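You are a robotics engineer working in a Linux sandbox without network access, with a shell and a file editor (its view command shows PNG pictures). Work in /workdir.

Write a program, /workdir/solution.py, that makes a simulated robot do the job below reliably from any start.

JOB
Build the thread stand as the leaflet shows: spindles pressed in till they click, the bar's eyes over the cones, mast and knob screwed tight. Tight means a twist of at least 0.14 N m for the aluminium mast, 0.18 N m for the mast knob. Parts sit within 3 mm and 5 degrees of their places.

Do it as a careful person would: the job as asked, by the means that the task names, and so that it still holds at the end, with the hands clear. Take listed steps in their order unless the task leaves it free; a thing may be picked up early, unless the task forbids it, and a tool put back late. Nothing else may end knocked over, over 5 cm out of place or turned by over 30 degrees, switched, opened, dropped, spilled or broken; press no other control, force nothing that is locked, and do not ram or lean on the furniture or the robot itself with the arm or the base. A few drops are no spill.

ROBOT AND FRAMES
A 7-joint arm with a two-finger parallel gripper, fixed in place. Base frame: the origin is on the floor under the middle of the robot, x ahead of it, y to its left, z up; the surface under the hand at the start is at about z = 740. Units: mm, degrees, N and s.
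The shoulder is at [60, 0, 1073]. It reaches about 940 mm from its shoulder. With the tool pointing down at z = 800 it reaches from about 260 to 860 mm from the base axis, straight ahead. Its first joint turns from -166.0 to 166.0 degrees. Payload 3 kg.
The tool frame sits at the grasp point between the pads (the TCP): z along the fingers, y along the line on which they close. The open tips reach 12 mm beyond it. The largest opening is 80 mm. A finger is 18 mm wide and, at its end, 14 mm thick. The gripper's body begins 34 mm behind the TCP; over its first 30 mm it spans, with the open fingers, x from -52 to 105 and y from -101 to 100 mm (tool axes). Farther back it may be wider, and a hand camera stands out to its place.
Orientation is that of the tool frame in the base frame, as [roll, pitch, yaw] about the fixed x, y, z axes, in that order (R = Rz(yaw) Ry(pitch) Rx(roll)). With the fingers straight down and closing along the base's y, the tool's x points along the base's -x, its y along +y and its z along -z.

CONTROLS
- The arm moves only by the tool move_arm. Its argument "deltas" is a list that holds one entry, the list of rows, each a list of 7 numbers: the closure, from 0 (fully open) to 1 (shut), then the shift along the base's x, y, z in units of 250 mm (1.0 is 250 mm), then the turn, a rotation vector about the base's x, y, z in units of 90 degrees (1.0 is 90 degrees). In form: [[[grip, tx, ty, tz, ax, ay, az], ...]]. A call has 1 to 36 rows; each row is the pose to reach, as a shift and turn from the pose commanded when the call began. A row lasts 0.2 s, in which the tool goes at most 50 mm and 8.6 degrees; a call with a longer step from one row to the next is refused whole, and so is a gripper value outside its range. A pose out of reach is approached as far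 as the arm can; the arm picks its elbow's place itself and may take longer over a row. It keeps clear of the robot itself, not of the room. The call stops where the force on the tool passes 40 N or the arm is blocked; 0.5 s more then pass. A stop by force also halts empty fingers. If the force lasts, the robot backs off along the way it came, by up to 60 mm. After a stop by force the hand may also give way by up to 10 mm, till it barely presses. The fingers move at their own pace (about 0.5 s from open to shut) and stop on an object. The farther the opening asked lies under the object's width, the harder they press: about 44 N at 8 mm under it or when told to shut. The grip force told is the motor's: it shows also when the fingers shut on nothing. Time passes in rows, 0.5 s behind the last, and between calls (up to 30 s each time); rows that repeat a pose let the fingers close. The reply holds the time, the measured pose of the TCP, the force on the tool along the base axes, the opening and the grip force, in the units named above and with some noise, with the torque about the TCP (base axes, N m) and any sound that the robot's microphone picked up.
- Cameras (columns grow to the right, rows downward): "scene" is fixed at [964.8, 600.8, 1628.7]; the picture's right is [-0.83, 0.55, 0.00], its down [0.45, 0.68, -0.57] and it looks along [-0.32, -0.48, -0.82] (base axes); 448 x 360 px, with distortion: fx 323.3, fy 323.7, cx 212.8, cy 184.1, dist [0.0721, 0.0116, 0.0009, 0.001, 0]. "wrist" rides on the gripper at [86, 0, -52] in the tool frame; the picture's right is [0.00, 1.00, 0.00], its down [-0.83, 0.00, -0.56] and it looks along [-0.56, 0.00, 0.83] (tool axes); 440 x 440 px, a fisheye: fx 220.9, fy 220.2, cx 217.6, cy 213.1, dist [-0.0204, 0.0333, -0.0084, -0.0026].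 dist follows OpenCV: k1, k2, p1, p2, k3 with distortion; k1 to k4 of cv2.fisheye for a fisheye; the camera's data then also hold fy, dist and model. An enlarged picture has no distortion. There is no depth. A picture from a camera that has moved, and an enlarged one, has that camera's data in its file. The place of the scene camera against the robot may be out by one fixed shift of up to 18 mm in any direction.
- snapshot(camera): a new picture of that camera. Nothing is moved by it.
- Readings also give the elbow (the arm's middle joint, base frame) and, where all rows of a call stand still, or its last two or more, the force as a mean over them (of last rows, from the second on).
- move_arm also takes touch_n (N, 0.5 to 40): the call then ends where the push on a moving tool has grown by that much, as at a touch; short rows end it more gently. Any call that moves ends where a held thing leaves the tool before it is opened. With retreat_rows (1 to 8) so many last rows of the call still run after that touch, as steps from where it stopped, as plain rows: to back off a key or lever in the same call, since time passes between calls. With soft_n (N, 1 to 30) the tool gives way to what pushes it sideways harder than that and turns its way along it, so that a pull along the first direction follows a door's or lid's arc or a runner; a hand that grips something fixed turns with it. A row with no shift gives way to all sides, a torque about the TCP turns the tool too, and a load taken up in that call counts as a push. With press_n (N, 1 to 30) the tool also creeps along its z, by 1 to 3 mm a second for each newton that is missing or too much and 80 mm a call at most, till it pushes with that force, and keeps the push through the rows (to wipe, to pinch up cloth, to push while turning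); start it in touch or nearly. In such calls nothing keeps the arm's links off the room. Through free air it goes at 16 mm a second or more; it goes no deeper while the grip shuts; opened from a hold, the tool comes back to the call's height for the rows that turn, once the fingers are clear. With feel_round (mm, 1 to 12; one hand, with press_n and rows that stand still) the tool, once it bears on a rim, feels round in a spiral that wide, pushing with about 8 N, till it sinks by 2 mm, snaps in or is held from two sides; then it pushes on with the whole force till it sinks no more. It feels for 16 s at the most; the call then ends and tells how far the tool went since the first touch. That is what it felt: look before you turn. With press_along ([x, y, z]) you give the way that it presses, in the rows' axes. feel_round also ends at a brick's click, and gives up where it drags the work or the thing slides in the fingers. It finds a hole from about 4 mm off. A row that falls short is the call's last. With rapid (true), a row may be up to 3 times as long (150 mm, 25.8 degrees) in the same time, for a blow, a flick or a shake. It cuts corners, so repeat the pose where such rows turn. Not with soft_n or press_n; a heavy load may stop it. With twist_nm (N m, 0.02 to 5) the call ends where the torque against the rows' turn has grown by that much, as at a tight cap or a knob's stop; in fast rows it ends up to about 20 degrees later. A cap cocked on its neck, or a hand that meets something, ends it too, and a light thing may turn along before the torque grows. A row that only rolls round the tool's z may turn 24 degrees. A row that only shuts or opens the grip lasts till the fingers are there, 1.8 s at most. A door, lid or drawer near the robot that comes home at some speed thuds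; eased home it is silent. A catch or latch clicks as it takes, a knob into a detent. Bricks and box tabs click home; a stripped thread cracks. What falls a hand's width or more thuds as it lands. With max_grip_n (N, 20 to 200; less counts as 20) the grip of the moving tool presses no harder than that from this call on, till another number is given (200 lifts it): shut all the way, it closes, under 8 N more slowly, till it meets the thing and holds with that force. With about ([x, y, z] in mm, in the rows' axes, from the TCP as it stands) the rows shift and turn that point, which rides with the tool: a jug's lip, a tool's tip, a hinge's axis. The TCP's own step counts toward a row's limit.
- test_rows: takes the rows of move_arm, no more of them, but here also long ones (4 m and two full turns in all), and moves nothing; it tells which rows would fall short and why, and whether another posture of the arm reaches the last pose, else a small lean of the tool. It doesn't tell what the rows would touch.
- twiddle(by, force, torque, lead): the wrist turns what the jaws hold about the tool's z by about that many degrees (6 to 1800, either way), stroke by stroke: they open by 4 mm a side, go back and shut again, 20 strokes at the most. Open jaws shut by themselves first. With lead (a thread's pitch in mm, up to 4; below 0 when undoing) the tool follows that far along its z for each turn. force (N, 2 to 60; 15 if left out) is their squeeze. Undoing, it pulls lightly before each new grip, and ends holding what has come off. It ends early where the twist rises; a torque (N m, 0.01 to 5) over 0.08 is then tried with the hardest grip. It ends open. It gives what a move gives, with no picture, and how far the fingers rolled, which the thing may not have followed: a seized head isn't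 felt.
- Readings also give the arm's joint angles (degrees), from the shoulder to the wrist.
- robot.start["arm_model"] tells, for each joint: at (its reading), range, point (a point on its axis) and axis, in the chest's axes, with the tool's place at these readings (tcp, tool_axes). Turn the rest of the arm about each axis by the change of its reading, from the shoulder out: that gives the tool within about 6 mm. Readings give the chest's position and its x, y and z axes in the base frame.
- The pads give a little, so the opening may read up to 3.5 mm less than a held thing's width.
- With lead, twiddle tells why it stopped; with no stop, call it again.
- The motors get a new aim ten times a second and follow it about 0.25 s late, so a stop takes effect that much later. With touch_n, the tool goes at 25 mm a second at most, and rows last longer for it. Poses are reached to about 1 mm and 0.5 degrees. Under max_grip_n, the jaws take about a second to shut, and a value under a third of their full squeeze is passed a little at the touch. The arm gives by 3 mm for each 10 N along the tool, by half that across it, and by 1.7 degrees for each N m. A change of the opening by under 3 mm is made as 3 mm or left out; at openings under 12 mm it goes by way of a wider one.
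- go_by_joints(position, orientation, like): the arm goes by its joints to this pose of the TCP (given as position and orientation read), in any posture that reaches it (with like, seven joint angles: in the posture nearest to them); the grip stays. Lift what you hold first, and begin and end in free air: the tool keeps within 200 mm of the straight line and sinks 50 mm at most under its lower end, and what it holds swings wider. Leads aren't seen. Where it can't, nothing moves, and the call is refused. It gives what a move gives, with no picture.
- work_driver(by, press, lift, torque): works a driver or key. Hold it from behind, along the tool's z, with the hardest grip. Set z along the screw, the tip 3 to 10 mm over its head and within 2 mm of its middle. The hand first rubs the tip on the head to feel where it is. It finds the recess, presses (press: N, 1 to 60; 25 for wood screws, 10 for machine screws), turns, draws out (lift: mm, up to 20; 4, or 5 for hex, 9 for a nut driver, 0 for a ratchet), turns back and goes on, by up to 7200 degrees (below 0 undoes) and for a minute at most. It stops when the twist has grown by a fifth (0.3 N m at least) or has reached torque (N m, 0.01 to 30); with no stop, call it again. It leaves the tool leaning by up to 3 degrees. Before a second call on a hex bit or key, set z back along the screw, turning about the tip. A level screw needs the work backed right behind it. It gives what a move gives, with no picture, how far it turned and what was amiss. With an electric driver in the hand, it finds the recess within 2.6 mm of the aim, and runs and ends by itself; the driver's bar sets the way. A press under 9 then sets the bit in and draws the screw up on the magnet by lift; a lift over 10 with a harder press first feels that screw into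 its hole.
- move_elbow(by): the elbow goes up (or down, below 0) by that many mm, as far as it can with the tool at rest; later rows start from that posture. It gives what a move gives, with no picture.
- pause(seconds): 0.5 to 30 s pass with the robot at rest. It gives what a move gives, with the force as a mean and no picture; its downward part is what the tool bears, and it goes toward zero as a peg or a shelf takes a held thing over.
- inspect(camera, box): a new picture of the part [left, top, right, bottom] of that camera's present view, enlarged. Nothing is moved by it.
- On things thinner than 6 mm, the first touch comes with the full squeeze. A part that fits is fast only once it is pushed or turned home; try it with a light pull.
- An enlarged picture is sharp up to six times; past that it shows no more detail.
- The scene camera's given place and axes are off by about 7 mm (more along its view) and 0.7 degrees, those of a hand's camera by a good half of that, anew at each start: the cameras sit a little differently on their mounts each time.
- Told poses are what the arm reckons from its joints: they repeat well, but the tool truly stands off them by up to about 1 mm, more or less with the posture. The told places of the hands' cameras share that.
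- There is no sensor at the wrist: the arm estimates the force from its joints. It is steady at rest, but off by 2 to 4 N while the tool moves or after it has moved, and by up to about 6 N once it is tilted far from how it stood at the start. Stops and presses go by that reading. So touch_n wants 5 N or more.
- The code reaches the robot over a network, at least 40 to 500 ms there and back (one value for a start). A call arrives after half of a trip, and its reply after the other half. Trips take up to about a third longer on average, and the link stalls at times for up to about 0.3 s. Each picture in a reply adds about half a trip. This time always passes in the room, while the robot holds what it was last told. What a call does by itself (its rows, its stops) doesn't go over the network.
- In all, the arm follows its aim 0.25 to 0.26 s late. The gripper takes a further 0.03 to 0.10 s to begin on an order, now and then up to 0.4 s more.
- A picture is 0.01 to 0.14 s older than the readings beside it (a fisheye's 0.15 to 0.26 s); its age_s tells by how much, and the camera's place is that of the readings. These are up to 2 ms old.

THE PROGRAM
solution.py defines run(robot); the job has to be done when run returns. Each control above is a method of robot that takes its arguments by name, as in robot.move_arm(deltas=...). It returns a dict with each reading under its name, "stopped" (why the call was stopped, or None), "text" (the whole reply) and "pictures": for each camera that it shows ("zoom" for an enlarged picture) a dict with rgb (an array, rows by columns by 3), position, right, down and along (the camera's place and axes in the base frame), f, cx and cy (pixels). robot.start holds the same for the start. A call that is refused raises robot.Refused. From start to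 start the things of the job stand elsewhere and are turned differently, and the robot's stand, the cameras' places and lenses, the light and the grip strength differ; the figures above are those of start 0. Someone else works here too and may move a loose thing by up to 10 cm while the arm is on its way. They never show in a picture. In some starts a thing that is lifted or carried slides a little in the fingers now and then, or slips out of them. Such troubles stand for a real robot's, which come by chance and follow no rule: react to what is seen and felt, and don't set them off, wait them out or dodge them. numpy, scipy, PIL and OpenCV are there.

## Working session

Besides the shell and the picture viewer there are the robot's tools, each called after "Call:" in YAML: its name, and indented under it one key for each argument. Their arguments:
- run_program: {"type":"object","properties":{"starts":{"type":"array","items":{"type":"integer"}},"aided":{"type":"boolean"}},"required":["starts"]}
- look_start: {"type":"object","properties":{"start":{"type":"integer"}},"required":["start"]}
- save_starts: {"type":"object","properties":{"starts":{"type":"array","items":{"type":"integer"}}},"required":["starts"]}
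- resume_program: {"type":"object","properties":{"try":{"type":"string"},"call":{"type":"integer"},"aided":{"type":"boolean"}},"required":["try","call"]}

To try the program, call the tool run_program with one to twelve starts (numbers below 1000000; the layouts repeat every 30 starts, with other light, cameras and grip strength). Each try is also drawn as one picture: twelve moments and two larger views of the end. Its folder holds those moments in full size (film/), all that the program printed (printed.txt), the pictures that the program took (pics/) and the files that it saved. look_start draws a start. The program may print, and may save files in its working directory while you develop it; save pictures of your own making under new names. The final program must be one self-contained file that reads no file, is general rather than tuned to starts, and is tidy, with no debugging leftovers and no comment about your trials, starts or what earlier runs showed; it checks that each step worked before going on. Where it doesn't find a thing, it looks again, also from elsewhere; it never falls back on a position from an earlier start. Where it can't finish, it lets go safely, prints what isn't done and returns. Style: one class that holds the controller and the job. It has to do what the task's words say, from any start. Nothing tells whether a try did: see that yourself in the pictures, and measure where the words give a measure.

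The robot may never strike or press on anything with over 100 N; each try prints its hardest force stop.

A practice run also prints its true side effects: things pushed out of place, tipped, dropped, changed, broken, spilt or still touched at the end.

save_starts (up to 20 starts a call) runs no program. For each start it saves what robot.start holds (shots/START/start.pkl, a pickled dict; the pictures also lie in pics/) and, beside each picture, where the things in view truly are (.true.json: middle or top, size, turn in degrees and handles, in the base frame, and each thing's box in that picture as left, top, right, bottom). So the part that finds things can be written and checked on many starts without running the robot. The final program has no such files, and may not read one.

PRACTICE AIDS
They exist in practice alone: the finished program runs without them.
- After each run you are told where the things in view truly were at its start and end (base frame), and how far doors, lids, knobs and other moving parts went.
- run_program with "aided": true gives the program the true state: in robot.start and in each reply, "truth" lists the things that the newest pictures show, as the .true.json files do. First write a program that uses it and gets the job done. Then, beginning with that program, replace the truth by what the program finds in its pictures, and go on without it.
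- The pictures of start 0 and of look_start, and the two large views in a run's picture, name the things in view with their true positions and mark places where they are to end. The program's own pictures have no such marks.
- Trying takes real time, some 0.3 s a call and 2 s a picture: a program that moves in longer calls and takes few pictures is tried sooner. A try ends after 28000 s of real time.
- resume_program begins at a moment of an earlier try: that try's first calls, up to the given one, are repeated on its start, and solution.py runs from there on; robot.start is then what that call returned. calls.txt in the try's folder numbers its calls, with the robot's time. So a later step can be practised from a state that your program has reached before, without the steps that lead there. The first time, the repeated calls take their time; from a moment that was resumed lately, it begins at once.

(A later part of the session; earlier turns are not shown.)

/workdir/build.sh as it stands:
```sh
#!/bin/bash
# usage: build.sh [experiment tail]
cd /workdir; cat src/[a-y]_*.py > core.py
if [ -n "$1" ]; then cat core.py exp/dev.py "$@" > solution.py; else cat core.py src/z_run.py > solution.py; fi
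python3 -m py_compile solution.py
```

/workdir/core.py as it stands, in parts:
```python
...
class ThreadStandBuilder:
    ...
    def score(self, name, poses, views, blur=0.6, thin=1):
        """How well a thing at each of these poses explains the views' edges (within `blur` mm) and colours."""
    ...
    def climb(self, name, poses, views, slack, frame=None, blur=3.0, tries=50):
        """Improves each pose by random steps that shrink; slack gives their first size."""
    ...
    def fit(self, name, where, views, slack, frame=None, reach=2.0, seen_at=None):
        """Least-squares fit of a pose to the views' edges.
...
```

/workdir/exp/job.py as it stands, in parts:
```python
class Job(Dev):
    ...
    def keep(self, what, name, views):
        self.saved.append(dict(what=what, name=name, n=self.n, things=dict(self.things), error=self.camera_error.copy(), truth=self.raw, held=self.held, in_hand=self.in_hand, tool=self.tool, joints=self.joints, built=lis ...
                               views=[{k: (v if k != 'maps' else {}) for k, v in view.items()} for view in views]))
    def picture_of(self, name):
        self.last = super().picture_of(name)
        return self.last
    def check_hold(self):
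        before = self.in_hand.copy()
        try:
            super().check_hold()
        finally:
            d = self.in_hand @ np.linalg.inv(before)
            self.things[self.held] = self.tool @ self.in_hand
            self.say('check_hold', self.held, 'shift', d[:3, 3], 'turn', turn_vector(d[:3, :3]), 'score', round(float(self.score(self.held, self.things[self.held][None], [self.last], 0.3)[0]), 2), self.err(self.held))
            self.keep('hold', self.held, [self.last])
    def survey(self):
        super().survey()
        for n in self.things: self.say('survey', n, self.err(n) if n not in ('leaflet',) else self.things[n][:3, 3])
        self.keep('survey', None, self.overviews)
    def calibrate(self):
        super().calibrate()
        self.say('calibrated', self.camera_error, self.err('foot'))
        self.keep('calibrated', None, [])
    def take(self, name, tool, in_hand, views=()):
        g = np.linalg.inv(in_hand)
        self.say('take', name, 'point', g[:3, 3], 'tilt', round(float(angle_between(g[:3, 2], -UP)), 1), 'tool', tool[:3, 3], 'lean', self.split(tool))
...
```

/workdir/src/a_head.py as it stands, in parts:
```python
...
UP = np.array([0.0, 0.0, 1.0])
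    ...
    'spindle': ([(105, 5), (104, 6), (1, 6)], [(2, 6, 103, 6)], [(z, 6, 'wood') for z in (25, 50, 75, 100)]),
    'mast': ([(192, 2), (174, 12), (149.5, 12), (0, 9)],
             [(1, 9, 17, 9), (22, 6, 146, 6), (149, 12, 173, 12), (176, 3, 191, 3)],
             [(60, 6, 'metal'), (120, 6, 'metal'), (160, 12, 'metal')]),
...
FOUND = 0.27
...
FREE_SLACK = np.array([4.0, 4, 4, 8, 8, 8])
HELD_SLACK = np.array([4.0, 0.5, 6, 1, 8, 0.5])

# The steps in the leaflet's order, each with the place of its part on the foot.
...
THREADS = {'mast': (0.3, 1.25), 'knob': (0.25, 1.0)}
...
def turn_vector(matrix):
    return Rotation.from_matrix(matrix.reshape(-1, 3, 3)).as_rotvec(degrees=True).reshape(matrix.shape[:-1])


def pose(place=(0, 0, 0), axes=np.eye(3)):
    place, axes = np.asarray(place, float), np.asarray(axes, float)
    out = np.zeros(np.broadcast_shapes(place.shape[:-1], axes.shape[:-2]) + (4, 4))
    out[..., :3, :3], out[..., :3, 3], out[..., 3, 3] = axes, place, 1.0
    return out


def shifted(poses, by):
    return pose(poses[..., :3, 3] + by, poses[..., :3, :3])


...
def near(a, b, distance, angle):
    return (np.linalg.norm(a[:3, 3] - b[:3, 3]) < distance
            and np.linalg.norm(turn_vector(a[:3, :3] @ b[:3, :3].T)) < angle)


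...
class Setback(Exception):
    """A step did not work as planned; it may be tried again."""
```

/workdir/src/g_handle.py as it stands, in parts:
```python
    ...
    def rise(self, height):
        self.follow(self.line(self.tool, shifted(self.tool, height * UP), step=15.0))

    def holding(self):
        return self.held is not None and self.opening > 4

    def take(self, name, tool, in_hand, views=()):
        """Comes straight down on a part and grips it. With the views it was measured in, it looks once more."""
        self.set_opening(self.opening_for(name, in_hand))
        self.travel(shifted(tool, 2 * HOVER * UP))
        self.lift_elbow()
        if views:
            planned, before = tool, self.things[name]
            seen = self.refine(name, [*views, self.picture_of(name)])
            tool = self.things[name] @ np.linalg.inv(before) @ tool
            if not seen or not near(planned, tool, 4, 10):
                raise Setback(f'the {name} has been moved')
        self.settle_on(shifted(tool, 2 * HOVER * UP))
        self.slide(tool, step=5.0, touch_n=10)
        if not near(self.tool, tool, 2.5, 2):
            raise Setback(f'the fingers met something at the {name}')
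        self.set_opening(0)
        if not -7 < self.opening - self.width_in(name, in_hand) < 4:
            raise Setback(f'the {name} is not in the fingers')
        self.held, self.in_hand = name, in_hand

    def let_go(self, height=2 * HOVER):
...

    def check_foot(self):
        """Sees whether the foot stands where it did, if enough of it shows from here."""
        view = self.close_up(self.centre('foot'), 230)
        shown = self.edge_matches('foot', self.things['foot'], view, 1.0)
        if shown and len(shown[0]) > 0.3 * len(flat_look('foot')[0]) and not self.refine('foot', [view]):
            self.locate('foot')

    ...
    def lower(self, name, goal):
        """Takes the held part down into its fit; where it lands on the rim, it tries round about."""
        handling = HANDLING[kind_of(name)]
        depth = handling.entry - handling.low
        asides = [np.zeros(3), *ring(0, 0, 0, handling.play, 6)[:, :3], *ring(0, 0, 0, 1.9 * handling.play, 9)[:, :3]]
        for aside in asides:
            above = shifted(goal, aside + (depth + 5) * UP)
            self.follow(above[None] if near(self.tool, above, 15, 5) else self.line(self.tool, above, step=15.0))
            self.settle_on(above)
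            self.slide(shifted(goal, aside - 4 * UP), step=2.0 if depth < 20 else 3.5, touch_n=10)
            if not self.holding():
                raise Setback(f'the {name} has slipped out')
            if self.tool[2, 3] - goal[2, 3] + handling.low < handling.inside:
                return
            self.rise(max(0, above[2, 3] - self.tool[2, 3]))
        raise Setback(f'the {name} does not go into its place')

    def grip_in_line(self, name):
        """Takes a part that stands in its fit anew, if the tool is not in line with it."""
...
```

```bash
cd /workdir && python3 - <<'EOF'
import re
def sub(f, a, b):
    s=open(f).read(); assert s.count(a)==1,(f,a,s.count(a)); open(f,'w').write(s.replace(a,b))
sub('src/a_head.py',"([(192, 2), (174, 12), (149.5, 12), (0, 9)],\n             [(1, 9, 17, 9), (22, 6, 146, 6), (149, 12, 173, 12), (176, 3, 191, 3)],","([(191.3, 2), (174, 12), (151, 12), (18, 9), (0, 9)],\n             [(1, 9, 17, 9), (22, 6, 146, 6), (151, 12, 173, 12), (176, 3, 189, 3)],")
sub('src/a_head.py',"HELD_SLACK = np.array([4.0, 0.5, 6, 1, 8, 0.5])","HELD_SLACK = np.array([4.0, 0.5, 6, 1, 8, 0.5])\nSAG_SLACK = np.array([0.3, 0.3, 6, 0.1, 0.1, 0.1])")
s=open('src/g_handle.py').read()
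i=s.index('    def check_hold'); j=s.index('    def check_foot')
s=s[:i]+'''    def check_hold(self):
        """Looks at the held part, and takes note if it has sagged or turned in the fingers."""
        name, tool = self.held, self.tool
        if not self.holding():
            raise Setback(f'the {name} has slipped out')
        views, expected = [self.picture_of(name)], tool @ self.in_hand
        sagged, free = (self.fit(name, self.climb(name, np.array([expected] * 4), views, slack, frame)[0], views, slack, frame, 1.0)
                        for slack, frame in ((SAG_SLACK, pose(tool[:3, 3])), (HELD_SLACK, tool)))
        scores = [self.score(name, where[None], views, 0.3)[0] for where in (sagged, free)]
        if max(scores) < 0.6 * FOUND:
            raise Setback(f'the {name} does not show in the hand')
        self.hold_scores = scores, np.linalg.inv(tool) @ sagged @ np.linalg.inv(self.in_hand), np.linalg.inv(tool) @ free @ np.linalg.inv(self.in_hand)
        sag = sagged[2, 3] - expected[2, 3]
        if scores[0] < 0.85 * scores[1] or not near(sagged, shifted(expected, sag * UP), 2, 1.5):
            self.in_hand = np.linalg.inv(tool) @ free
        elif abs(sag) > 1.2:
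            self.in_hand = np.linalg.inv(tool) @ shifted(expected, sag * UP)

'''+s[j:]
open('src/g_handle.py','w').write(s)
sub('src/g_handle.py',"        self.held, self.in_hand = name, in_hand\n","        miss = (np.linalg.inv(self.tool) @ tool)[:3, 3]\n        self.held, self.in_hand = name, shifted(in_hand, miss * (1, 0, 1))\n")
sub('src/g_handle.py',"""            if self.tool[2, 3] - goal[2, 3] + handling.low < handling.inside:
                return
""","""            height = self.tool[2, 3] - goal[2, 3] + handling.low
            beside = name in THREADS and height < handling.low - 2.5
            if height < handling.inside and not beside:
                return
""")
sub('src/g_handle.py',"""            self.rise(max(0, above[2, 3] - self.tool[2, 3]))
""","""            self.rise(max(0, above[2, 3] - self.tool[2, 3]))
            if beside:
                break
""")
sub('exp/job.py',"""            self.keep('hold', self.held, [self.last])""","""            if hasattr(self, 'hold_scores'):
                sc, a, b = self.hold_scores
                print('       sag %.2f' % sc[0], a[:3, 3], turn_vector(a[:3, :3]), 'free %.2f' % sc[1], b[:3, 3], turn_vector(b[:3, :3]))
            self.keep('hold', self.held, [self.last])""")
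EOF
./build.sh exp/job.py && echo ok
```

```text
ok
```

Call:
run_program:
  starts: [0]
  aided: true

```text
start 0: the program ran to its end; ended at 1201 s after 412 calls; force stops 0; side effects: none; picture: runs/013_start0/film.png
truly, at the start (base frame, mm): oblong iron foot middle [787.0, 142.0, 757.0], turned 111.0 degrees; cone holder middle [571.0, -214.0, 756.0], turned -118.0 degrees; red thread cone middle [582.0, -11.0, 792.0], turned 85.0 degrees; cone holder middle [760.0, -62.0, 764.0], turned 90.0 degrees; blue thread cone middle [764.0, -191.0, 800.0], turned 62.0 degrees; thread guide bar middle [766.0, 387.0, 760.0], turned 92.0 degrees; wooden spindle middle [678.0, 339.0, 800.0], turned 92.0 degrees; wooden spindle middle [676.0, 399.0, 800.0], turned 92.0 degrees; aluminium mast middle [673.0, 470.0, 844.0], turned 92.0 degrees; mast knob middle [603.0, 406.0, 748.0], turned 163.0 degrees; thread stand leaflet middle [424.0, 90.0, 873.0], turned 92.0 degrees
truly, at the end (base frame, mm): oblong iron foot middle [551.0, 123.0, 757.0], turned 149.0 degrees; cone holder middle [601.0, 93.0, 786.0], turned -97.0 degrees; red thread cone middle [601.0, 92.0, 825.0], turned 83.0 degrees; cone holder middle [501.0, 152.0, 786.0], turned -40.0 degrees; blue thread cone middle [500.0, 152.0, 825.0], turned 79.0 degrees; thread guide bar middle [551.0, 123.0, 941.0], turned 110.0 degrees; wooden spindle middle [601.0, 94.0, 809.0], turned 120.0 degrees; aluminium mast middle [551.0, 123.0, 858.0], turned 99.0 degrees; mast knob middle [551.0, 123.0, 953.0], turned 172.0 degrees; thread stand leaflet middle [368.0, 84.0, 873.0], turned 105.0 degrees; mast board middle [667.0, 262.0, 754.0], turned 58.0 degrees; cone board middle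 [715.0, -110.0, 744.0], turned 90.0 degrees
 -197.33] true yaw 172.0
  #393 move_arm  p[686.2, 346.0, 886.7] F[-0.7, 0.3, 0.1] T[-0.18, -0.13, 0.14] w10.1 g0.1
  #394 inspect
[1155s cpu 93] refine knob True [0.42, 0.43] at [648.03 345.57 755.94] tilt 10.6 yaw -0.2 err [  70.03  174.57 -197.06] true yaw 172.0
Setback: the knob cannot be gripped.
  #395 move_arm  p[686.2, 346.0, 886.7] F[-0.96, 0.23, 0.15] T[-0.18, -0.16, 0.15] w20.2 g0.1
[1163s cpu 99] MOUNT knob
  #396 move_arm  p[687.2, 345.3, 887.3] F[-1.16, -0.63, -0.46] T[0.01, -0.21, 0.14] w20.2 g0.1
  #397 inspect
[1166s cpu 99] refine knob True [0.38] at [650.99 345.01 761.72] tilt 0.0 yaw -0.2 err [  72.99  174.01 -191.28] true yaw 172.0
  #398 move_arm  p[650.4, 306.4, 892.4] F[-0.4, 0.4, -0.4] T[-0.04, -0.11, 0.08] w20.2 g0.1
  #399 inspect
[1171s cpu 100] refine knob True [0.37, 0.4] at [650.07 344.89 760.85] tilt 0.0 yaw -0.8 err [  72.07  173.89 -192.15] true yaw 172.0
[1171s cpu 100] take knob point [ 0. -0. 15.] tilt 0.0 tool [650.07 344.89 767.85] lean (array([-0.,  0.,  0.]), np.float64(-35.76687860789134))
  #400 move_arm  p[650.3, 306.4, 892.2] F[-0.13, 0.7, 0.15] T[-0.2, -0.11, 0.05] w42.8 g0.0
  #401 move_arm  p[650.7, 345.1, 818.3] F[-1.2, -1.3, 1.1] T[-0.07, -0.1, 0.13] w42.8 g0.1
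  #402 inspect
[1177s cpu 101] refine knob True [0.37, 0.4, 0.47] at [650.22 344.96 761.05] tilt 0.0 yaw -0.7 err [  72.22  173.96 -191.95] true yaw 172.0
  #403 move_arm  p[650.3, 345.3, 818.1] F[-0.5, 0.6, 0.1] T[-0.16, -0.02, 0.12] w42.8 g0.0
  #404 move_arm  p[650.4, 345.2, 818.2] F[-0.42, 0.58, 0.1] T[-0.15, -0.03, 0.12] w42.8 g0.1
  #405 move_arm  p[650.4, 345.3, 818.2] F[-0.66, 0.05, -0.63] T[-0.07, -0.01, 0.06] w42.8 g0.1
  #406 move_arm {'touch_n': 10} p[649.9, 344.4, 767.4] F[0.3, 0.6, 0.3] T[-0.04, -0.01, 0.07] w42.8 g0.1
  #407 move_arm  p[649.4, 345.0, 768.3] F[-0.47, 0.58, 1.36] T[-0.38, 0.16, -0.11] w30.2 g42.8
  #408 move_arm  p[649.4, 344.4, 817.1] F[-1.2, -0.2, -2.6] T[0.02, 0.02, 0.08] w28.8 g37.6
  #409 move_arm  p[714.8, 134.8, 990.0] F[-0.2, 1.2, -0.8] T[-0.23, -0.06, 0.23] w0.0 g30.2 stopped in row 12: the held thing left the tool; the commanded pose is now the measured one
Setback: stopped on the way: stopped in row 12: the held thing left the tool; the commanded pose is now the measured one.
  #410 move_arm  p[714.8, 134.9, 990.1] F[-0.67, 0.98, -1.07] T[-0.26, -0.1, 0.17] w10.1 g0.1
  #411 move_arm  p[588.1, 106.1, 1099.1] F[-0.7, 0.5, -0.9] T[-0.16, -0.16, 0.08] w10.1 g0.1
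  #412 inspect
Not done: knob.
[1201s cpu 101] END
```

```bash
cd /workdir; grep -v '^  #' runs/013_start0/printed.txt | grep -v survey | cut -c1-230 | sed -n '11,140p'
```

```text
[69s cpu 23] MOUNT first spindle
[81s cpu 23] refine first spindle True [0.6] at [677.38 336.8  799.17] tilt 0.0 yaw 92.5 err [-0.62 -2.2  -0.83] true yaw 92.0
[86s cpu 24] refine first spindle True [0.61, 0.57] at [678.88 338.25 800.33] tilt 0.0 yaw 92.5 err [ 0.88 -0.75  0.33] true yaw 92.0
[86s cpu 24] take first spindle point [ 0. -0. 85.] tilt 0.0 tool [678.88 338.25 832.83] lean (array([ 0., -0.,  0.]), np.float64(-32.52061279562226))
[93s cpu 25] refine first spindle True [0.62, 0.57, 0.54] at [678.82 338.17 800.25] tilt 0.0 yaw 92.5 err [ 0.82 -0.83  0.25] true yaw 92.0
[112s cpu 25] refine foot True [0.58] at [787.08 141.06 757.5 ] tilt 0.0 yaw 111.0 err [ 0.08 -0.94  0.5 ] true yaw 111.0
[112s cpu 26] check_hold first spindle shift [0. 0. 0.] turn [0. 0. 0.] score 0.5 at [807.54  86.45 847.75] tilt 0.2 yaw -49.0 err [ 0.54 -0.55 -0.25] true yaw 76.0
       sag 0.56 [ 0.27 -0.22  0.27] [ 0.01 -0.04  0.  ] free 0.56 [-0.46 -0.25  0.59] [ 0.04  0.34 -0.01]
[112s cpu 26] lower first spindle [807.9   86.88 841.65] (array([ 0., -0.,  0.]), np.float64(-48.99061807938373)) foot at [787.08 141.06 757.5 ] tilt 0.0 yaw 111.0 err [ 0.08 -0.94  0.5 ] true yaw 111.0
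[177s cpu 26] MOUNT second spindle
[181s cpu 26] refine second spindle True [0.53] at [676.83 397.68 801.09] tilt 0.0 yaw 92.6 err [ 0.83 -1.32  1.09] true yaw 92.0
[186s cpu 27] refine second spindle True [0.54, 0.64] at [676.1  398.14 799.98] tilt 0.0 yaw 92.6 err [ 0.1  -0.86 -0.02] true yaw 92.0
[186s cpu 27] take second spindle point [ 0. -0. 85.] tilt 0.0 tool [676.1  398.14 832.48] lean (array([-0., -0.,  0.]), np.float64(-42.36297590077674))
[193s cpu 28] refine second spindle True [0.54, 0.63, 0.54] at [676.11 398.15 800.14] tilt 0.0 yaw 92.6 err [ 0.11 -0.85  0.14] true yaw 92.0
[211s cpu 28] refine foot True [0.62] at [787.44 141.1  757.5 ] tilt 0.0 yaw 110.9 err [ 0.44 -0.9   0.5 ] true yaw 111.0
[211s cpu 28] check_hold second spindle shift [ 0.   -0.01 -2.29] turn [0. 0. 0.] score 0.54 at [766.82 195.4  849.84] tilt 0.2 yaw -64.4 err [-0.18  0.4  -0.16] true yaw 71.0
       sag 0.60 [ 0.5  -0.19 -2.29] [0.03 0.28 0.  ] free 0.51 [-8.85 -0.02 -2.28] [0.14 7.54 0.02]
[211s cpu 28] lower second spindle [766.51 195.72 839.56] (array([-0.,  0.,  0.]), np.float64(-64.08674200939652)) foot at [787.44 141.1  757.5 ] tilt 0.0 yaw 110.9 err [ 0.44 -0.9   0.5 ] true yaw 111.0
[280s cpu 28] MOUNT mast
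[283s cpu 29] refine mast True [0.28] at [671.05 472.32 838.13] tilt 0.0 yaw 92.6 err [-0.95  2.32 -5.87] true yaw 93.0
[290s cpu 29] refine mast True [0.37, 0.39] at [672.64 469.36 844.07] tilt 0.0 yaw 92.6 err [ 0.64 -0.64  0.07] true yaw 93.0
[290s cpu 30] take mast point [  0.  -0. 168.] tilt 0.0 tool [672.64 469.36 916.07] lean (array([-0.,  0.,  0.]), np.float64(37.57972447827063))
[297s cpu 30] refine mast True [0.36, 0.39, 0.39] at [672.75 469.65 844.  ] tilt 0.0 yaw 92.6 err [ 0.75 -0.35 -0.  ] true yaw 93.0
[316s cpu 31] refine foot True [0.65] at [786.97 141.47 757.5 ] tilt 0.0 yaw 110.9 err [-0.03 -0.53  0.5 ] true yaw 111.0
[316s cpu 32] check_hold mast shift [0. 0. 0.] turn [0. 0. 0.] score 0.34 at [787.5  140.35 895.8 ] tilt 0.1 yaw 6.0 err [-0.5  -0.65 -0.2 ] true yaw 61.0
       sag 0.34 [ 0.32  0.05 -0.32] [ 0.04 -0.04 -0.  ] free 0.25 [ 3.39  0.07 -4.15] [-0.03  6.07 -0.03]
[316s cpu 32] lower mast [787.06 141.48 934.9 ] (array([ 0., -0.,  0.]), np.float64(5.9311688590832965)) foot at [786.97 141.47 757.5 ] tilt 0.0 yaw 110.9 err [-0.03 -0.53  0.5 ] true yaw 111.0
[441s cpu 32] MOUNT first holder
[446s cpu 33] refine first holder True [0.76] at [ 571.51 -213.99  756.39] tilt 0.0 yaw 0.0 err [0.51 0.01 0.39] true yaw -118.0
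[450s cpu 34] refine first holder True [0.75, 0.73] at [ 571.49 -213.99  755.49] tilt 0.0 yaw 0.0 err [ 0.49  0.01 -0.51] true yaw -118.0
[450s cpu 34] take first holder point [ 0. -0. 28.] tilt 0.0 tool [ 571.49 -213.99  767.49] lean (array([-0., -0.,  0.]), np.float64(-174.97054864253585))
[455s cpu 34] refine first holder True [0.74, 0.73, 0.68] at [ 571.48 -214.01  755.34] tilt 0.0 yaw 0.0 err [ 0.48 -0.01 -0.66] true yaw -118.0
[478s cpu 38] refine foot True [0.65] at [786.52 140.93 757.5 ] tilt 0.0 yaw 110.9 err [-0.48 -1.07  0.5 ] true yaw 111.0
[478s cpu 38] check_hold first holder shift [0. 0. 0.] turn [0. 0. 0.] score 0.19 at [807.74  87.82 901.74] tilt 0.2 yaw 141.4 err [ 0.74 -0.18 -1.26] true yaw -162.0
       sag 0.35 [ 0.18 -0.39 -0.73] [ 0.11  0.04 -0.  ] free 0.36 [ 0.31 -0.37 -0.81] [ 0.16  0.35 -0.01]
[478s cpu 38] lower first holder [807.23  86.78 834.76] (array([ 0., -0.,  0.]), np.float64(140.93331289714968)) foot at [786.52 140.93 757.5 ] tilt 0.0 yaw 110.9 err [-0.48 -1.07  0.5 ] true yaw 111.0
[501s cpu 39] refine first holder True [0.52] at [807.32  86.72 786.81] tilt 0.0 yaw 110.9 err [-0.68 -1.28  0.81] true yaw -162.0
[509s cpu 39] refine first holder True [0.68, 0.69] at [807.9   87.46 785.61] tilt 0.0 yaw 110.9 err [-0.1  -0.54 -0.39] true yaw -162.0
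[509s cpu 39] off_seat first holder (np.float64(1.0322924775295124), np.float64(0.00011459347208369784))
[509s cpu 39] MOUNT second holder
[513s cpu 40] refine second holder True [0.65] at [760.16 -62.68 763.91] tilt 0.0 yaw 0.2 err [ 0.16 -0.68 -0.09] true yaw 90.0
[518s cpu 40] refine second holder True [0.65, 0.61] at [760.16 -62.57 763.67] tilt 0.0 yaw 0.1 err [ 0.16 -0.57 -0.33] true yaw 90.0
[518s cpu 41] take second holder point [ 0. -0. 28.] tilt 0.0 tool [760.16 -62.57 775.67] lean (array([-0., -0.,  0.]), np.float64(105.10625366806252))
[524s cpu 41] refine second holder True [0.65, 0.62, 0.59] at [760.07 -62.5  763.61] tilt 0.0 yaw 0.1 err [ 0.07 -0.5  -0.39] true yaw 90.0
[552s cpu 43] refine foot True [0.68] at [787.03 140.91 757.5 ] tilt 0.0 yaw 110.9 err [ 0.03 -1.09  0.5 ] true yaw 111.0
[552s cpu 43] check_hold second holder shift [0. 0. 0.] turn [0. 0. 0.] score 0.17 at [765.9  195.25 902.31] tilt 0.1 yaw -39.0 err [-0.1   0.25  0.31] true yaw -54.0
       sag 0.42 [0.77 0.24 0.29] [-0.17  0.13  0.  ] free 0.45 [1.12 0.2  0.1 ] [-0.2   0.44  0.01]
[552s cpu 43] lower second holder [766.3  195.16 835.19] (array([ 0., -0.,  0.]), np.float64(-39.13246091688648)) foot at [787.03 140.91 757.5 ] tilt 0.0 yaw 110.9 err [ 0.03 -1.09  0.5 ] true yaw 111.0
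[572s cpu 44] refine second holder True [0.72] at [766.36 195.3  786.74] tilt 0.0 yaw 110.9 err [ 0.36 -0.7   0.74] true yaw -54.0
[580s cpu 45] refine second holder True [0.71, 0.7] at [766.32 195.17 786.45] tilt 0.0 yaw 110.8 err [ 0.32 -0.83  0.45] true yaw -54.0
[580s cpu 45] off_seat second holder (np.float64(0.45917751008602803), np.float64(0.00011459347208369784))
[580s cpu 45] MOUNT red cone
[584s cpu 45] refine red cone True [0.63] at [581.84 -11.4  791.79] tilt 0.0 yaw -0.1 err [-0.16 -0.4  -0.21] true yaw 85.0
[588s cpu 46] refine red cone True [0.67, 0.67] at [581.9  -11.38 792.11] tilt 0.0 yaw -0.1 err [-0.1  -0.38  0.11] true yaw 85.0
[588s cpu 46] take red cone point [ 0. -0. 86.] tilt 0.0 tool [581.9  -11.38 825.61] lean (array([ 0., -0.,  0.]), np.float64(-165.0516263373965))
[594s cpu 47] refine red cone True [0.67, 0.67, 0.61] at [581.93 -11.4  791.99] tilt 0.0 yaw -0.1 err [-0.07 -0.4  -0.01] true yaw 85.0
[614s cpu 48] refine foot True [0.63] at [786.8  140.81 757.5 ] tilt 0.0 yaw 111.0 err [-0.2  -1.19  0.5 ] true yaw 111.0
[614s cpu 48] check_hold red cone shift [0. 0. 0.] turn [0. 0. 0.] score 0.43 at [807.41  86.85 938.89] tilt 0.2 yaw 141.1 err [ 0.41 -0.15 -0.11] true yaw 31.0
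       sag 0.47 [-0.39 -0.3   0.25] [-0.08 -0.03  0.  ] free 0.48 [ 0.52 -0.16  0.1 ] [-0.21 -0.93 -0.  ]
[614s cpu 48] lower red cone [807.42  86.74 857.91] (array([ 0., -0.,  0.]), np.float64(140.95561963197193)) foot at [786.8  140.81 757.5 ] tilt 0.0 yaw 111.0 err [-0.2  -1.19  0.5 ] true yaw 111.0
[641s cpu 48] refine red cone True [0.48] at [807.94  85.84 824.58] tilt 0.0 yaw 110.9 err [-0.06 -1.16 -0.42] true yaw 31.0
[647s cpu 49] refine red cone True [0.61, 0.66] at [808.42  86.51 825.04] tilt 0.0 yaw 110.9 err [ 0.42 -0.49  0.04] true yaw 31.0
[647s cpu 49] off_seat red cone (np.float64(1.0015494502924067), np.float64(0.00011459665254114654))
[647s cpu 49] MOUNT blue cone
[651s cpu 50] refine blue cone True [0.63] at [ 764.97 -192.16  799.45] tilt 0.0 yaw -0.2 err [ 0.97 -1.16 -0.55] true yaw 62.0
[656s cpu 50] refine blue cone True [0.64, 0.62] at [ 764.1  -191.61  800.21] tilt 0.0 yaw -0.2 err [ 0.1  -0.61  0.21] true yaw 62.0
[656s cpu 51] take blue cone point [ 0. -0. 86.] tilt 0.0 tool [ 764.1  -191.61  833.71] lean (array([ 0., -0.,  0.]), np.float64(-110.22068114219076))
[661s cpu 51] refine blue cone True [0.63, 0.62, 0.58] at [ 764.09 -191.58  800.2 ] tilt 0.0 yaw -0.2 err [ 0.09 -0.58  0.2 ] true yaw 62.0
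[682s cpu 52] refine foot True [0.69] at [786.85 141.13 757.5 ] tilt 0.0 yaw 110.9 err [-0.15 -0.87  0.5 ] true yaw 111.0
[682s cpu 52] check_hold blue cone shift [0. 0. 0.] turn [0. 0. 0.] score 0.48 at [765.76 195.47 938.7 ] tilt 0.3 yaw -99.1 err [-0.24 -0.53 -0.3 ] true yaw 73.0
       sag 0.48 [-0.15 -0.    0.07] [ 0.03  0.02 -0.  ] free 0.49 [-0.49 -0.    0.3 ] [-0.01  0.29  0.  ]
[682s cpu 52] lower blue cone [766.21 195.49 859.7 ] (array([ 0., -0.,  0.]), np.float64(-99.12945226626795)) foot at [786.85 141.13 757.5 ] tilt 0.0 yaw 110.9 err [-0.15 -0.87  0.5 ] true yaw 111.0
[708s cpu 53] refine blue cone True [0.57] at [765.71 194.51 824.67] tilt 0.0 yaw 110.9 err [-0.29 -0.49 -0.33] true yaw 73.0
[714s cpu 54] refine blue cone True [0.54, 0.61] at [766.08 194.79 825.16] tilt 0.0 yaw 110.9 err [ 0.08 -0.21  0.16] true yaw 73.0
[714s cpu 54] off_seat blue cone (np.float64(0.6410527836412161), np.float64(0.00011459347208369784))
[714s cpu 54] MOUNT bar
[719s cpu 54] refine bar True [0.74] at [766.79 386.94 759.1 ] tilt 0.0 yaw 92.6 err [ 0.79 -0.06 -0.9 ] true yaw 93.0
[724s cpu 55] refine bar True [0.75, 0.74] at [766.63 386.63 759.53] tilt 0.0 yaw 92.6 err [ 0.63 -0.37 -0.47] true yaw 93.0
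[724s cpu 55] take bar point [-0.  -0.  13.5] tilt 12.0 tool [766.63 386.63 769.03] lean (array([11.99,  0.54, -0.  ]), np.float64(92.55825243159067))
[732s cpu 55] refine bar True [0.75, 0.74, 0.71] at [766.46 386.67 759.73] tilt 0.0 yaw 92.6 err [ 0.46 -0.33 -0.27] true yaw 93.0
[752s cpu 56] refine foot True [0.3] at [786.97 140.72 757.5 ] tilt 0.0 yaw 111.0 err [-0.03 -1.28  0.5 ] true yaw 111.0
[752s cpu 56] check_hold bar shift [0. 0. 0.] turn [0. 0. 0.] score 0.51 at [787.09 141.34 983.23] tilt 0.2 yaw 110.5 err [ 0.09 -0.66 -0.77] true yaw 110.0
       sag 0.56 [ 0.55 -0.53 -0.34] [-0.02 -0.09  0.03] free 0.56 [ 0.87 -0.51 -0.48] [ 0.5  -0.05  0.25]
[752s cpu 56] lower bar [786.95 140.77 950.37] (array([11.2,  4.3, -0. ]), np.float64(110.97787781282565)) foot at [786.97 140.72 757.5 ] tilt 0.0 yaw 111.0 err [-0.03 -1.28  0.5 ] true yaw 111.0
[772s cpu 57] refine bar True [0.69] at [786.75 141.5  942.5 ] tilt 0.0 yaw 111.1 err [-0.25  0.5   1.5 ] true yaw 111.0
[777s cpu 57] refine bar True [0.7, 0.71] at [787.08 140.79 940.85] tilt 0.0 yaw 111.0 err [ 0.08 -0.21 -0.15] true yaw 111.0
[777s cpu 57] off_seat bar (np.float64(0.19536163402979728), np.float64(0.0005893363151159292))
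[777s cpu 57] MOUNT knob
[782s cpu 58] refine knob True [0.75] at [602.29 403.79 752.91] tilt 12.9 yaw -1.3 err [-0.71 -2.21  4.91] true yaw 163.0
[789s cpu 58] refine knob True [0.89, 0.8] at [603.51 405.83 748.79] tilt 0.0 yaw -0.3 err [ 0.51 -0.17  0.79] true yaw 163.0
[789s cpu 59] take knob point [ 0. -0. 15.] tilt 0.0 tool [603.51 405.83 755.79] lean (array([ 0.,  0., -0.]), np.float64(-25.281778733001342))
[795s cpu 59] refine knob True [0.9, 0.82, 0.8] at [603.4  405.91 748.03] tilt 0.0 yaw -0.4 err [ 0.4  -0.09  0.03] true yaw 163.0
[812s cpu 60] refine foot True [0.6] at [786.76 141.17 757.5 ] tilt 0.0 yaw 111.0 err [-0.24 -0.83  0.5 ] true yaw 111.0
[812s cpu 60] check_hold knob shift [-1.93 -0.22  1.06] turn [-0.76  1.79  0.15] score 0.56 at [786.04 142.25 986.07] tilt 1.9 yaw -54.0 err [-0.96  1.25 -0.93] true yaw 135.0
       sag 0.37 [-0.23 -0.07 -0.51] [ 0.14 -0.2   0.  ] free 0.56 [-1.93 -0.22  1.06] [-0.76  1.79  0.15]
[812s cpu 60] lower knob [787.95 139.16 967.67] (array([ 1.89,  0.44, -0.  ]), np.float64(-53.89959744388546)) foot at [786.76 141.17 757.5 ] tilt 0.0 yaw 111.0 err [-0.24 -0.83  0.5 ] true yaw 111.0
Setback: the knob has not come tight.
[978s cpu 61] MOUNT knob
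[980s cpu 61] refine knob True [0.76] at [788.58 140.93 950.54] tilt 0.0 yaw -53.4 err [ 1.58 -1.07 -2.46] true yaw 133.0
[986s cpu 62] refine knob True [0.73, 0.62] at [786.71 141.05 953.31] tilt 0.0 yaw -53.3 err [-0.29 -0.95  0.31] true yaw 133.0
[986s cpu 62] take knob point [ 0. -0. 15.] tilt 0.0 tool [786.71 141.05 960.31] lean (array([-0.,  0.,  0.]), np.float64(-88.28783612825644))
[992s cpu 62] refine knob True [0.74, 0.62, 0.63] at [786.73 141.06 953.16] tilt 0.0 yaw -53.3 err [-0.27 -0.94  0.16] true yaw 133.0
[1009s cpu 63] refine foot False [0.03] at [786.76 141.17 757.5 ] tilt 0.0 yaw 111.0 err [  0.76   1.17 -33.5 ] true yaw 106.0
[1015s cpu 63] refine foot False [0.0] at [786.76 141.17 757.5 ] tilt 0.0 yaw 111.0 err [ 99.76  70.17 -17.5 ] true yaw 72.0
Setback: stopped on the way: stopped in row 19: the held thing left the tool; the commanded pose is now the measured one.
[1022s cpu 64] MOUNT knob
[1069s cpu 77] refine knob True [0.58] at [671.11 467.98 758.89] tilt 16.9 yaw -1.4 err [  83.11  221.98 -194.11] true yaw -162.0
[1074s cpu 77] refine knob True [0.51, 0.53] at [672.66 468.34 756.48] tilt 12.8 yaw -1.0 err [  84.66  222.34 -196.52] true yaw -162.0
[1074s cpu 80] take knob point [ 0.  -0.  17.5] tilt 0.0 tool [674.48 467.29 765.75] lean (array([ 6.41, 11.05, -0.  ]), np.float64(148.34928608447214))
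[1083s cpu 80] refine knob True [0.52, 0.52, 0.55] at [672.54 468.19 756.7 ] tilt 12.5 yaw -1.1 err [  84.54  222.19 -196.3 ] true yaw -162.0
Setback: stopped on the way: stopped in row 13: the held thing left the tool; the commanded pose is now the measured one.
[1102s cpu 81] MOUNT knob
[1151s cpu 92] refine knob True [0.41] at [648.07 345.68 755.67] tilt 10.6 yaw -0.2 err [  70.07  174.68 -197.33] true yaw 172.0
[1155s cpu 93] refine knob True [0.42, 0.43] at [648.03 345.57 755.94] tilt 10.6 yaw -0.2 err [  70.03  174.57 -197.06] true yaw 172.0
Setback: the knob cannot be gripped.
[1163s cpu 99] MOUNT knob
[1166s cpu 99] refine knob True [0.38] at [650.99 345.01 761.72] tilt 0.0 yaw -0.2 err [  72.99  174.01 -191.28] true yaw 172.0
[1171s cpu 100] refine knob True [0.37, 0.4] at [650.07 344.89 760.85] tilt 0.0 yaw -0.8 err [  72.07  173.89 -192.15] true yaw 172.0
[1171s cpu 100] take knob point [ 0. -0. 15.] tilt 0.0 tool [650.07 344.89 767.85] lean (array([-0.,  0.,  0.]), np.float64(-35.76687860789134))
[1177s cpu 101] refine knob True [0.37, 0.4, 0.47] at [650.22 344.96 761.05] tilt 0.0 yaw -0.7 err [  72.22  173.96 -191.95] true yaw 172.0
Setback: stopped on the way: stopped in row 12: the held thing left the tool; the commanded pose is now the measured one.
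Not done: knob.
[1201s cpu 101] END
```

View /workdir/runs/013_start0/film.png

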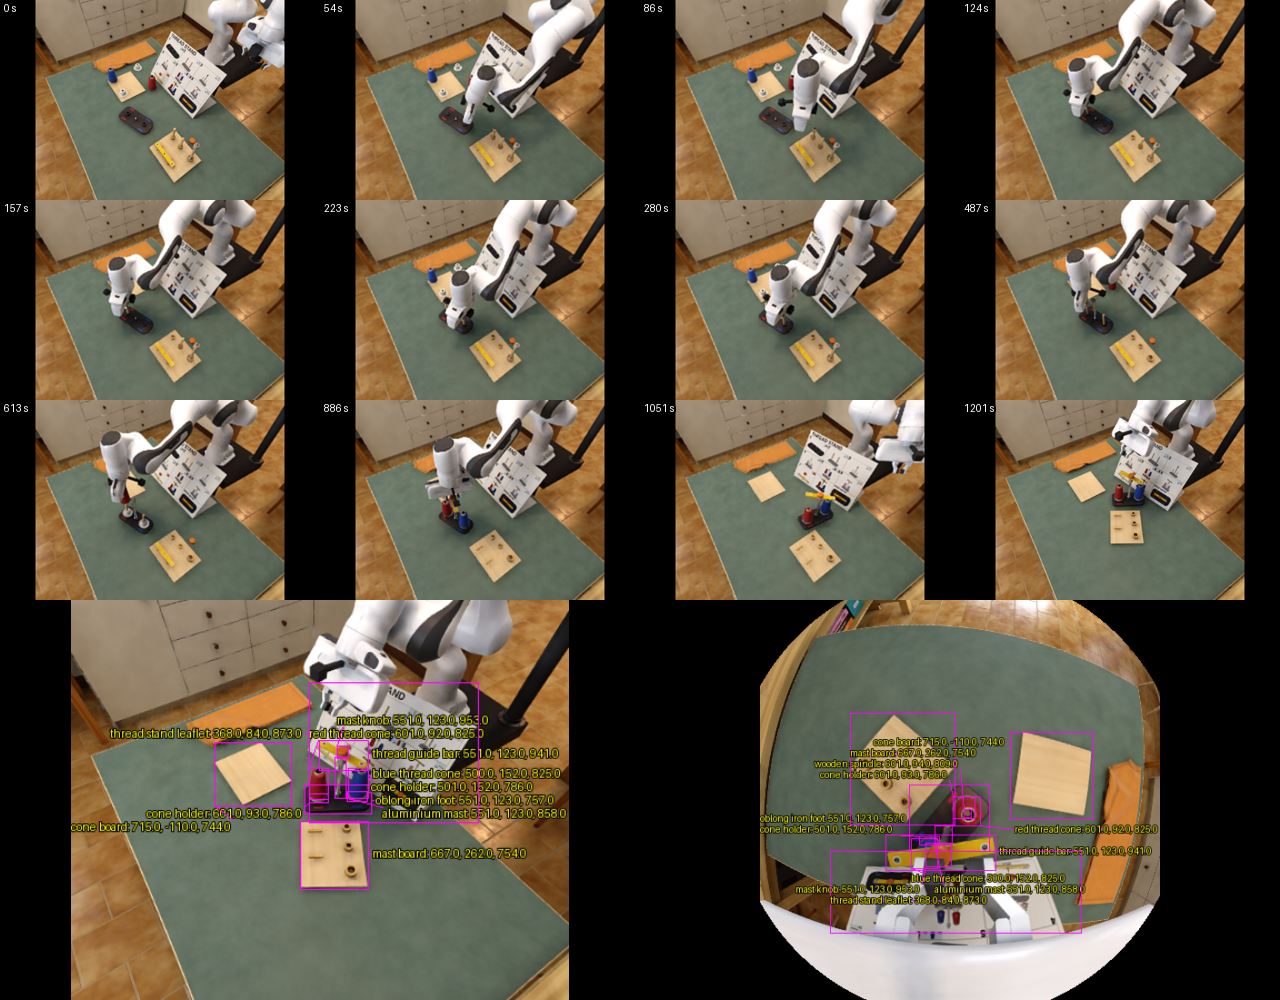

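```bash
cd /workdir && f=runs/013_start0/printed.txt; awk '/lower knob/{p=1} /1022s cpu/{exit} p' $f | grep -v "inspect" | cut -c1-250; echo ......; awk '/lower first spindle/{p=1} /MOUNT second spindle/{exit} p' $f | grep -E "touch_n|snap" | cut -c1-150; echo ....; awk '/lower second spindle/{p=1} /MOUNT mast/{exit} p' $f | grep -E "touch_n|snap" | cut -c1-150; echo ....; awk '/take second spindle/{p=1} /lower second spindle/{exit} p' $f | cut -c1-150; echo ...; awk '/lower mast/{p=1} /MOUNT first holder/{exit} p' $f | cut -c1-250
```

```text
[812s cpu 60] lower knob [787.95 139.16 967.67] (array([ 1.89,  0.44, -0.  ]), np.float64(-53.89959744388546)) foot at [786.76 141.17 757.5 ] tilt 0.0 yaw 111.0 err [-0.24 -0.83  0.5 ] true yaw 111.0
  #314 move_arm  p[788.5, 139.9, 975.2] F[-0.9, -0.5, -0.3] T[-0.06, -0.1, 0.07] w28.4 g44.4
  #315 move_arm  p[787.8, 139.0, 975.4] F[-0.92, 0.28, 0.18] T[-0.11, -0.03, 0.03] w28.4 g44.4
  #316 move_arm {'touch_n': 10} p[788.0, 139.1, 966.3] F[-0.6, -0.7, 5.0] T[0.0, 0.04, 0.14] w28.4 g44.1
  #317 twiddle {'by': 1800, 'force': 20, 'torque': 0.25, 'lead': 1.0} p[786.0, 140.8, 964.4] F[-1.2, 0.24, -0.25] T[-0.17, -0.23, 0.02] w44.6 g0.1 fingers rolled: 1130.0 strokes: 7
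  #318 twiddle {'by': 1800, 'force': 20, 'torque': 0.25, 'lead': 1.0} p[786.3, 141.2, 962.7] F[-0.49, -0.31, -0.04] T[-0.13, -0.04, 0.05] w44.6 g0.1 fingers rolled: 890.0 strokes: 6
  #319 twiddle {'by': 1800, 'force': 20, 'torque': 0.25, 'lead': 1.0} p[786.3, 141.3, 962.4] F[-1.01, -0.76, -0.99] T[-0.05, -0.14, 0.1] w45.0 g0.0 fingers rolled: 135.0 strokes: 3 stopped: the twist at the wrist rose to the torque asked for
  #320 move_arm  p[786.3, 141.3, 962.4] F[-0.92, -0.77, -1.0] T[-0.06, -0.15, 0.1] w45.0 g0.2
  #321 move_arm  p[786.1, 141.1, 1011.8] F[-0.1, -0.7, -2.2] T[-0.03, 0.0, -0.02] w45.0 g0.0
Setback: the knob has not come tight.
  #322 move_arm  p[786.1, 141.1, 1011.8] F[-0.11, -0.68, -2.23] T[-0.03, -0.02, -0.02] w54.7 g0.0
[978s cpu 61] MOUNT knob
  #323 move_arm  p[748.6, 141.3, 1089.5] F[0.1, -0.4, -2.4] T[0.06, 0.07, -0.04] w54.7 g0.1
[980s cpu 61] refine knob True [0.76] at [788.58 140.93 950.54] tilt 0.0 yaw -53.4 err [ 1.58 -1.07 -2.46] true yaw 133.0
  #325 move_arm  p[788.7, 102.4, 1080.9] F[-1.5, 0.3, -0.7] T[-0.2, -0.18, 0.02] w54.7 g0.0
[986s cpu 62] refine knob True [0.73, 0.62] at [786.71 141.05 953.31] tilt 0.0 yaw -53.3 err [-0.29 -0.95  0.31] true yaw 133.0
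[986s cpu 62] take knob point [ 0. -0. 15.] tilt 0.0 tool [786.71 141.05 960.31] lean (array([-0.,  0.,  0.]), np.float64(-88.28783612825644))
  #327 move_arm  p[788.7, 102.4, 1080.9] F[-1.37, 0.3, -0.72] T[-0.2, -0.16, 0.01] w42.8 g0.0
  #328 move_arm  p[786.7, 140.7, 1011.2] F[-1.4, -0.8, 0.3] T[0.19, -0.26, -0.01] w42.8 g0.0
  #329 move_elbow {'by': 150} p[786.7, 140.7, 1011.2] F[-1.5, -0.9, 0.2] T[0.21, -0.27, 0.0] w42.8 g0.0 out of reach, approached as far as the arm can: row 1
[992s cpu 62] refine knob True [0.74, 0.62, 0.63] at [786.73 141.06 953.16] tilt 0.0 yaw -53.3 err [-0.27 -0.94  0.16] true yaw 133.0
  #331 move_arm  p[786.5, 140.5, 1010.4] F[-1.4, -0.3, 0.04] T[0.09, -0.22, -0.01] w42.8 g0.0
  #332 move_arm  p[787.1, 141.5, 1010.1] F[-1.43, -1.38, -0.09] T[0.12, -0.18, 0.11] w42.8 g0.0
  #333 move_arm  p[787.1, 141.5, 1010.1] F[-1.43, -1.37, -0.12] T[0.13, -0.19, 0.09] w42.8 g0.2
  #334 move_arm {'touch_n': 10} p[786.2, 140.9, 960.4] F[-0.7, -1.5, 0.1] T[0.08, -0.17, 0.07] w42.8 g0.0
  #335 move_arm  p[786.3, 141.1, 959.5] F[0.48, -0.99, 0.26] T[0.09, -0.16, 0.0] w28.4 g43.8
  #336 move_arm  p[786.0, 141.5, 1010.2] F[-0.3, -1.1, -23.6] T[-0.01, -0.09, 0.02] w28.4 g44.6
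  #337 move_arm  p[786.9, 140.9, 994.0] F[-0.3, 0.0, -22.8] T[-0.06, -0.01, 0.09] w28.4 g44.2
  #338 move_elbow {'by': 150} p[786.9, 140.9, 993.8] F[-0.4, -0.1, -23.0] T[-0.05, -0.04, 0.09] w28.4 g44.0 out of reach, approached as far as the arm can: row 1
[1009s cpu 63] refine foot False [0.03] at [786.76 141.17 757.5 ] tilt 0.0 yaw 111.0 err [  0.76   1.17 -33.5 ] true yaw 106.0
  #340 move_arm  p[736.3, 80.9, 969.7] F[-10.1, -11.8, 24.4] T[-0.15, 0.08, 0.21] w29.5 g44.1
[1015s cpu 63] refine foot False [0.0] at [786.76 141.17 757.5 ] tilt 0.0 yaw 111.0 err [ 99.76  70.17 -17.5 ] true yaw 72.0
  #342 move_arm  p[573.9, 254.0, 1031.5] F[-0.6, -1.0, 0.1] T[0.11, -0.06, 0.05] w0.0 g33.7 stopped in row 19: the held thing left the tool; the commanded pose is now the measured one
Setback: stopped on the way: stopped in row 19: the held thing left the tool; the commanded pose is now the measured one.
  #343 move_arm  p[573.8, 253.8, 1029.4] F[-0.76, -0.81, -0.42] T[0.01, -0.07, 0.09] w10.1 g0.1
......
  #49 move_arm {'touch_n': 10} p[807.8, 86.8, 852.1] F[-0.2, 0.2, 0.9] T[-0.06, 0.03, 0.17] w11.9 g43.9 stopped in row 8: the force on the tool change
  #55 move_arm {'touch_n': 10} p[809.0, 86.4, 852.6] F[-0.4, -0.5, 0.0] T[0.01, -0.06, 0.08] w11.9 g44.6 stopped in row 8: the force on the tool chang
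  #61 move_arm {'touch_n': 10} p[809.4, 89.2, 853.6] F[0.0, 0.2, -0.6] T[-0.05, -0.03, 0.08] w11.9 g43.4 stopped in row 7: the force on the tool chang
  #67 move_arm {'touch_n': 10} p[807.7, 88.3, 841.3] F[-2.1, -1.3, 6.1] T[-0.06, 0.03, 0.0] w11.9 g44.1
  #68 move_arm {'touch_n': 22} p[808.7, 88.4, 841.2] F[-3.9, -1.4, 18.0] T[-0.09, 0.19, 0.0] w11.9 g44.1
  #70 move_arm {'touch_n': 30} p[808.9, 88.3, 840.2] F[-9.4, -1.1, 33.6] T[-0.08, 0.12, -0.07] w11.9 g43.6 heard: snap
....
  #94 move_arm {'touch_n': 10} p[766.6, 196.2, 850.2] F[-0.5, 0.5, 0.3] T[-0.16, -0.07, 0.18] w11.5 g44.5 stopped in row 8: the force on the tool chan
  #100 move_arm {'touch_n': 10} p[768.7, 195.8, 851.8] F[0.0, -0.3, -0.3] T[-0.04, 0.0, 0.13] w11.5 g43.8 stopped in row 7: the force on the tool chan
  #105 move_arm {'touch_n': 10} p[766.8, 197.9, 851.0] F[-0.1, -0.3, 0.1] T[0.02, -0.09, 0.11] w11.5 g43.8 stopped in row 7: the force on the tool cha
  #111 move_arm {'touch_n': 10} p[765.8, 197.1, 849.7] F[1.0, 0.0, 0.1] T[-0.17, 0.07, 0.17] w11.5 g44.1 stopped in row 8: the force on the tool chang
  #117 move_arm {'touch_n': 10} p[765.8, 196.1, 838.9] F[-0.9, 0.2, 5.9] T[-0.23, 0.16, 0.28] w11.5 g44.1
  #118 move_arm {'touch_n': 22} p[766.5, 196.5, 837.9] F[-5.2, -1.0, 19.0] T[-0.25, 0.23, 0.29] w11.5 g44.1 heard: snap
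....
[186s cpu 27] take second spindle point [ 0. -0. 85.] tilt 0.0 tool [676.1  398.14 832.48] lean (array([-0., -0.,  0.]), np.float64(-42.36297590077674
  #78 move_arm  p[718.0, 438.8, 961.0] F[-0.16, 0.1, -0.96] T[-0.09, -0.14, 0.05] w24.8 g0.1
  #79 move_arm  p[677.0, 398.0, 882.7] F[0.6, 0.3, -0.1] T[-0.08, 0.12, 0.2] w24.8 g0.0
  #80 inspect
[193s cpu 28] refine second spindle True [0.54, 0.63, 0.54] at [676.11 398.15 800.14] tilt 0.0 yaw 92.6 err [ 0.11 -0.85  0.14] true yaw 92.0
  #81 move_arm  p[675.9, 398.7, 882.6] F[0.28, -0.27, -0.45] T[-0.05, 0.07, 0.16] w24.8 g0.0
  #82 move_arm  p[675.9, 398.7, 882.6] F[0.28, -0.3, -0.5] T[-0.05, 0.07, 0.16] w24.8 g0.1
  #83 move_arm  p[677.0, 398.0, 882.6] F[-0.22, -0.42, -0.48] T[-0.06, -0.02, 0.05] w24.8 g0.0
  #84 move_arm {'touch_n': 10} p[675.9, 397.7, 832.4] F[-0.3, -0.2, 0.3] T[0.08, -0.1, 0.26] w24.8 g0.0
  #85 move_arm  p[675.4, 398.1, 832.2] F[0.41, 0.37, 0.52] T[0.08, 0.11, 0.01] w11.5 g43.6
  #86 move_arm  p[675.3, 397.8, 882.8] F[0.4, 0.7, -1.8] T[-0.19, 0.17, -0.03] w11.5 g44.2
  #87 move_arm  p[766.5, 195.8, 879.6] F[-0.4, 1.8, -0.8] T[-0.28, -0.02, 0.06] w11.5 g44.0
  #88 inspect
[211s cpu 28] refine foot True [0.62] at [787.44 141.1  757.5 ] tilt 0.0 yaw 110.9 err [ 0.44 -0.9   0.5 ] true yaw 111.0
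  #89 inspect
[211s cpu 28] check_hold second spindle shift [ 0.   -0.01 -2.29] turn [0. 0. 0.] score 0.54 at [766.82 195.4  849.84] tilt 0.2 yaw -64.4 err [-0.18  
       sag 0.60 [ 0.5  -0.19 -2.29] [0.03 0.28 0.  ] free 0.51 [-8.85 -0.02 -2.28] [0.14 7.54 0.02]
...
[316s cpu 32] lower mast [787.06 141.48 934.9 ] (array([ 0., -0.,  0.]), np.float64(5.9311688590832965)) foot at [786.97 141.47 757.5 ] tilt 0.0 yaw 110.9 err [-0.03 -0.53  0.5 ] true yaw 111.0
  #141 move_arm  p[786.5, 141.5, 948.6] F[-0.7, 0.6, -0.1] T[-0.27, -0.06, 0.12] w23.8 g44.1
  #142 move_arm  p[787.3, 140.9, 948.4] F[-0.9, 1.0, 0.7] T[-0.21, -0.08, 0.1] w23.8 g44.0
  #143 move_arm  p[787.5, 141.9, 947.4] F[0.0, -0.3, -1.0] T[-0.12, 0.02, 0.1] w23.8 g44.2
  #144 move_arm  p[787.5, 141.9, 947.4] F[0.01, -0.36, -0.95] T[-0.12, 0.03, 0.1] w23.8 g44.2
  #145 move_arm {'touch_n': 10} p[786.8, 141.5, 935.1] F[-0.6, -0.1, 4.8] T[0.11, 0.2, 0.08] w23.8 g43.9
  #146 twiddle {'by': 1800, 'force': 20, 'torque': 0.3, 'lead': 1.25} p[786.7, 141.2, 932.8] F[-0.06, 0.4, -1.75] T[-0.03, -0.04, 0.2] w37.8 g0.1 fingers rolled: 1190.0 strokes: 7
  #147 twiddle {'by': 1800, 'force': 20, 'torque': 0.3, 'lead': 1.25} p[786.7, 141.5, 932.0] F[0.29, -0.15, -0.92] T[-0.13, -0.01, 0.05] w37.1 g0.1 fingers rolled: 234.0 strokes: 5 stopped: the twist at the wrist rose to the torque asked for
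  #148 move_arm  p[786.7, 141.5, 932.0] F[0.3, -0.18, -0.94] T[-0.13, 0.0, 0.06] w37.1 g0.1
  #149 move_arm  p[786.2, 141.6, 981.6] F[-0.9, 0.2, -1.9] T[-0.07, -0.07, 0.05] w37.1 g0.1
```

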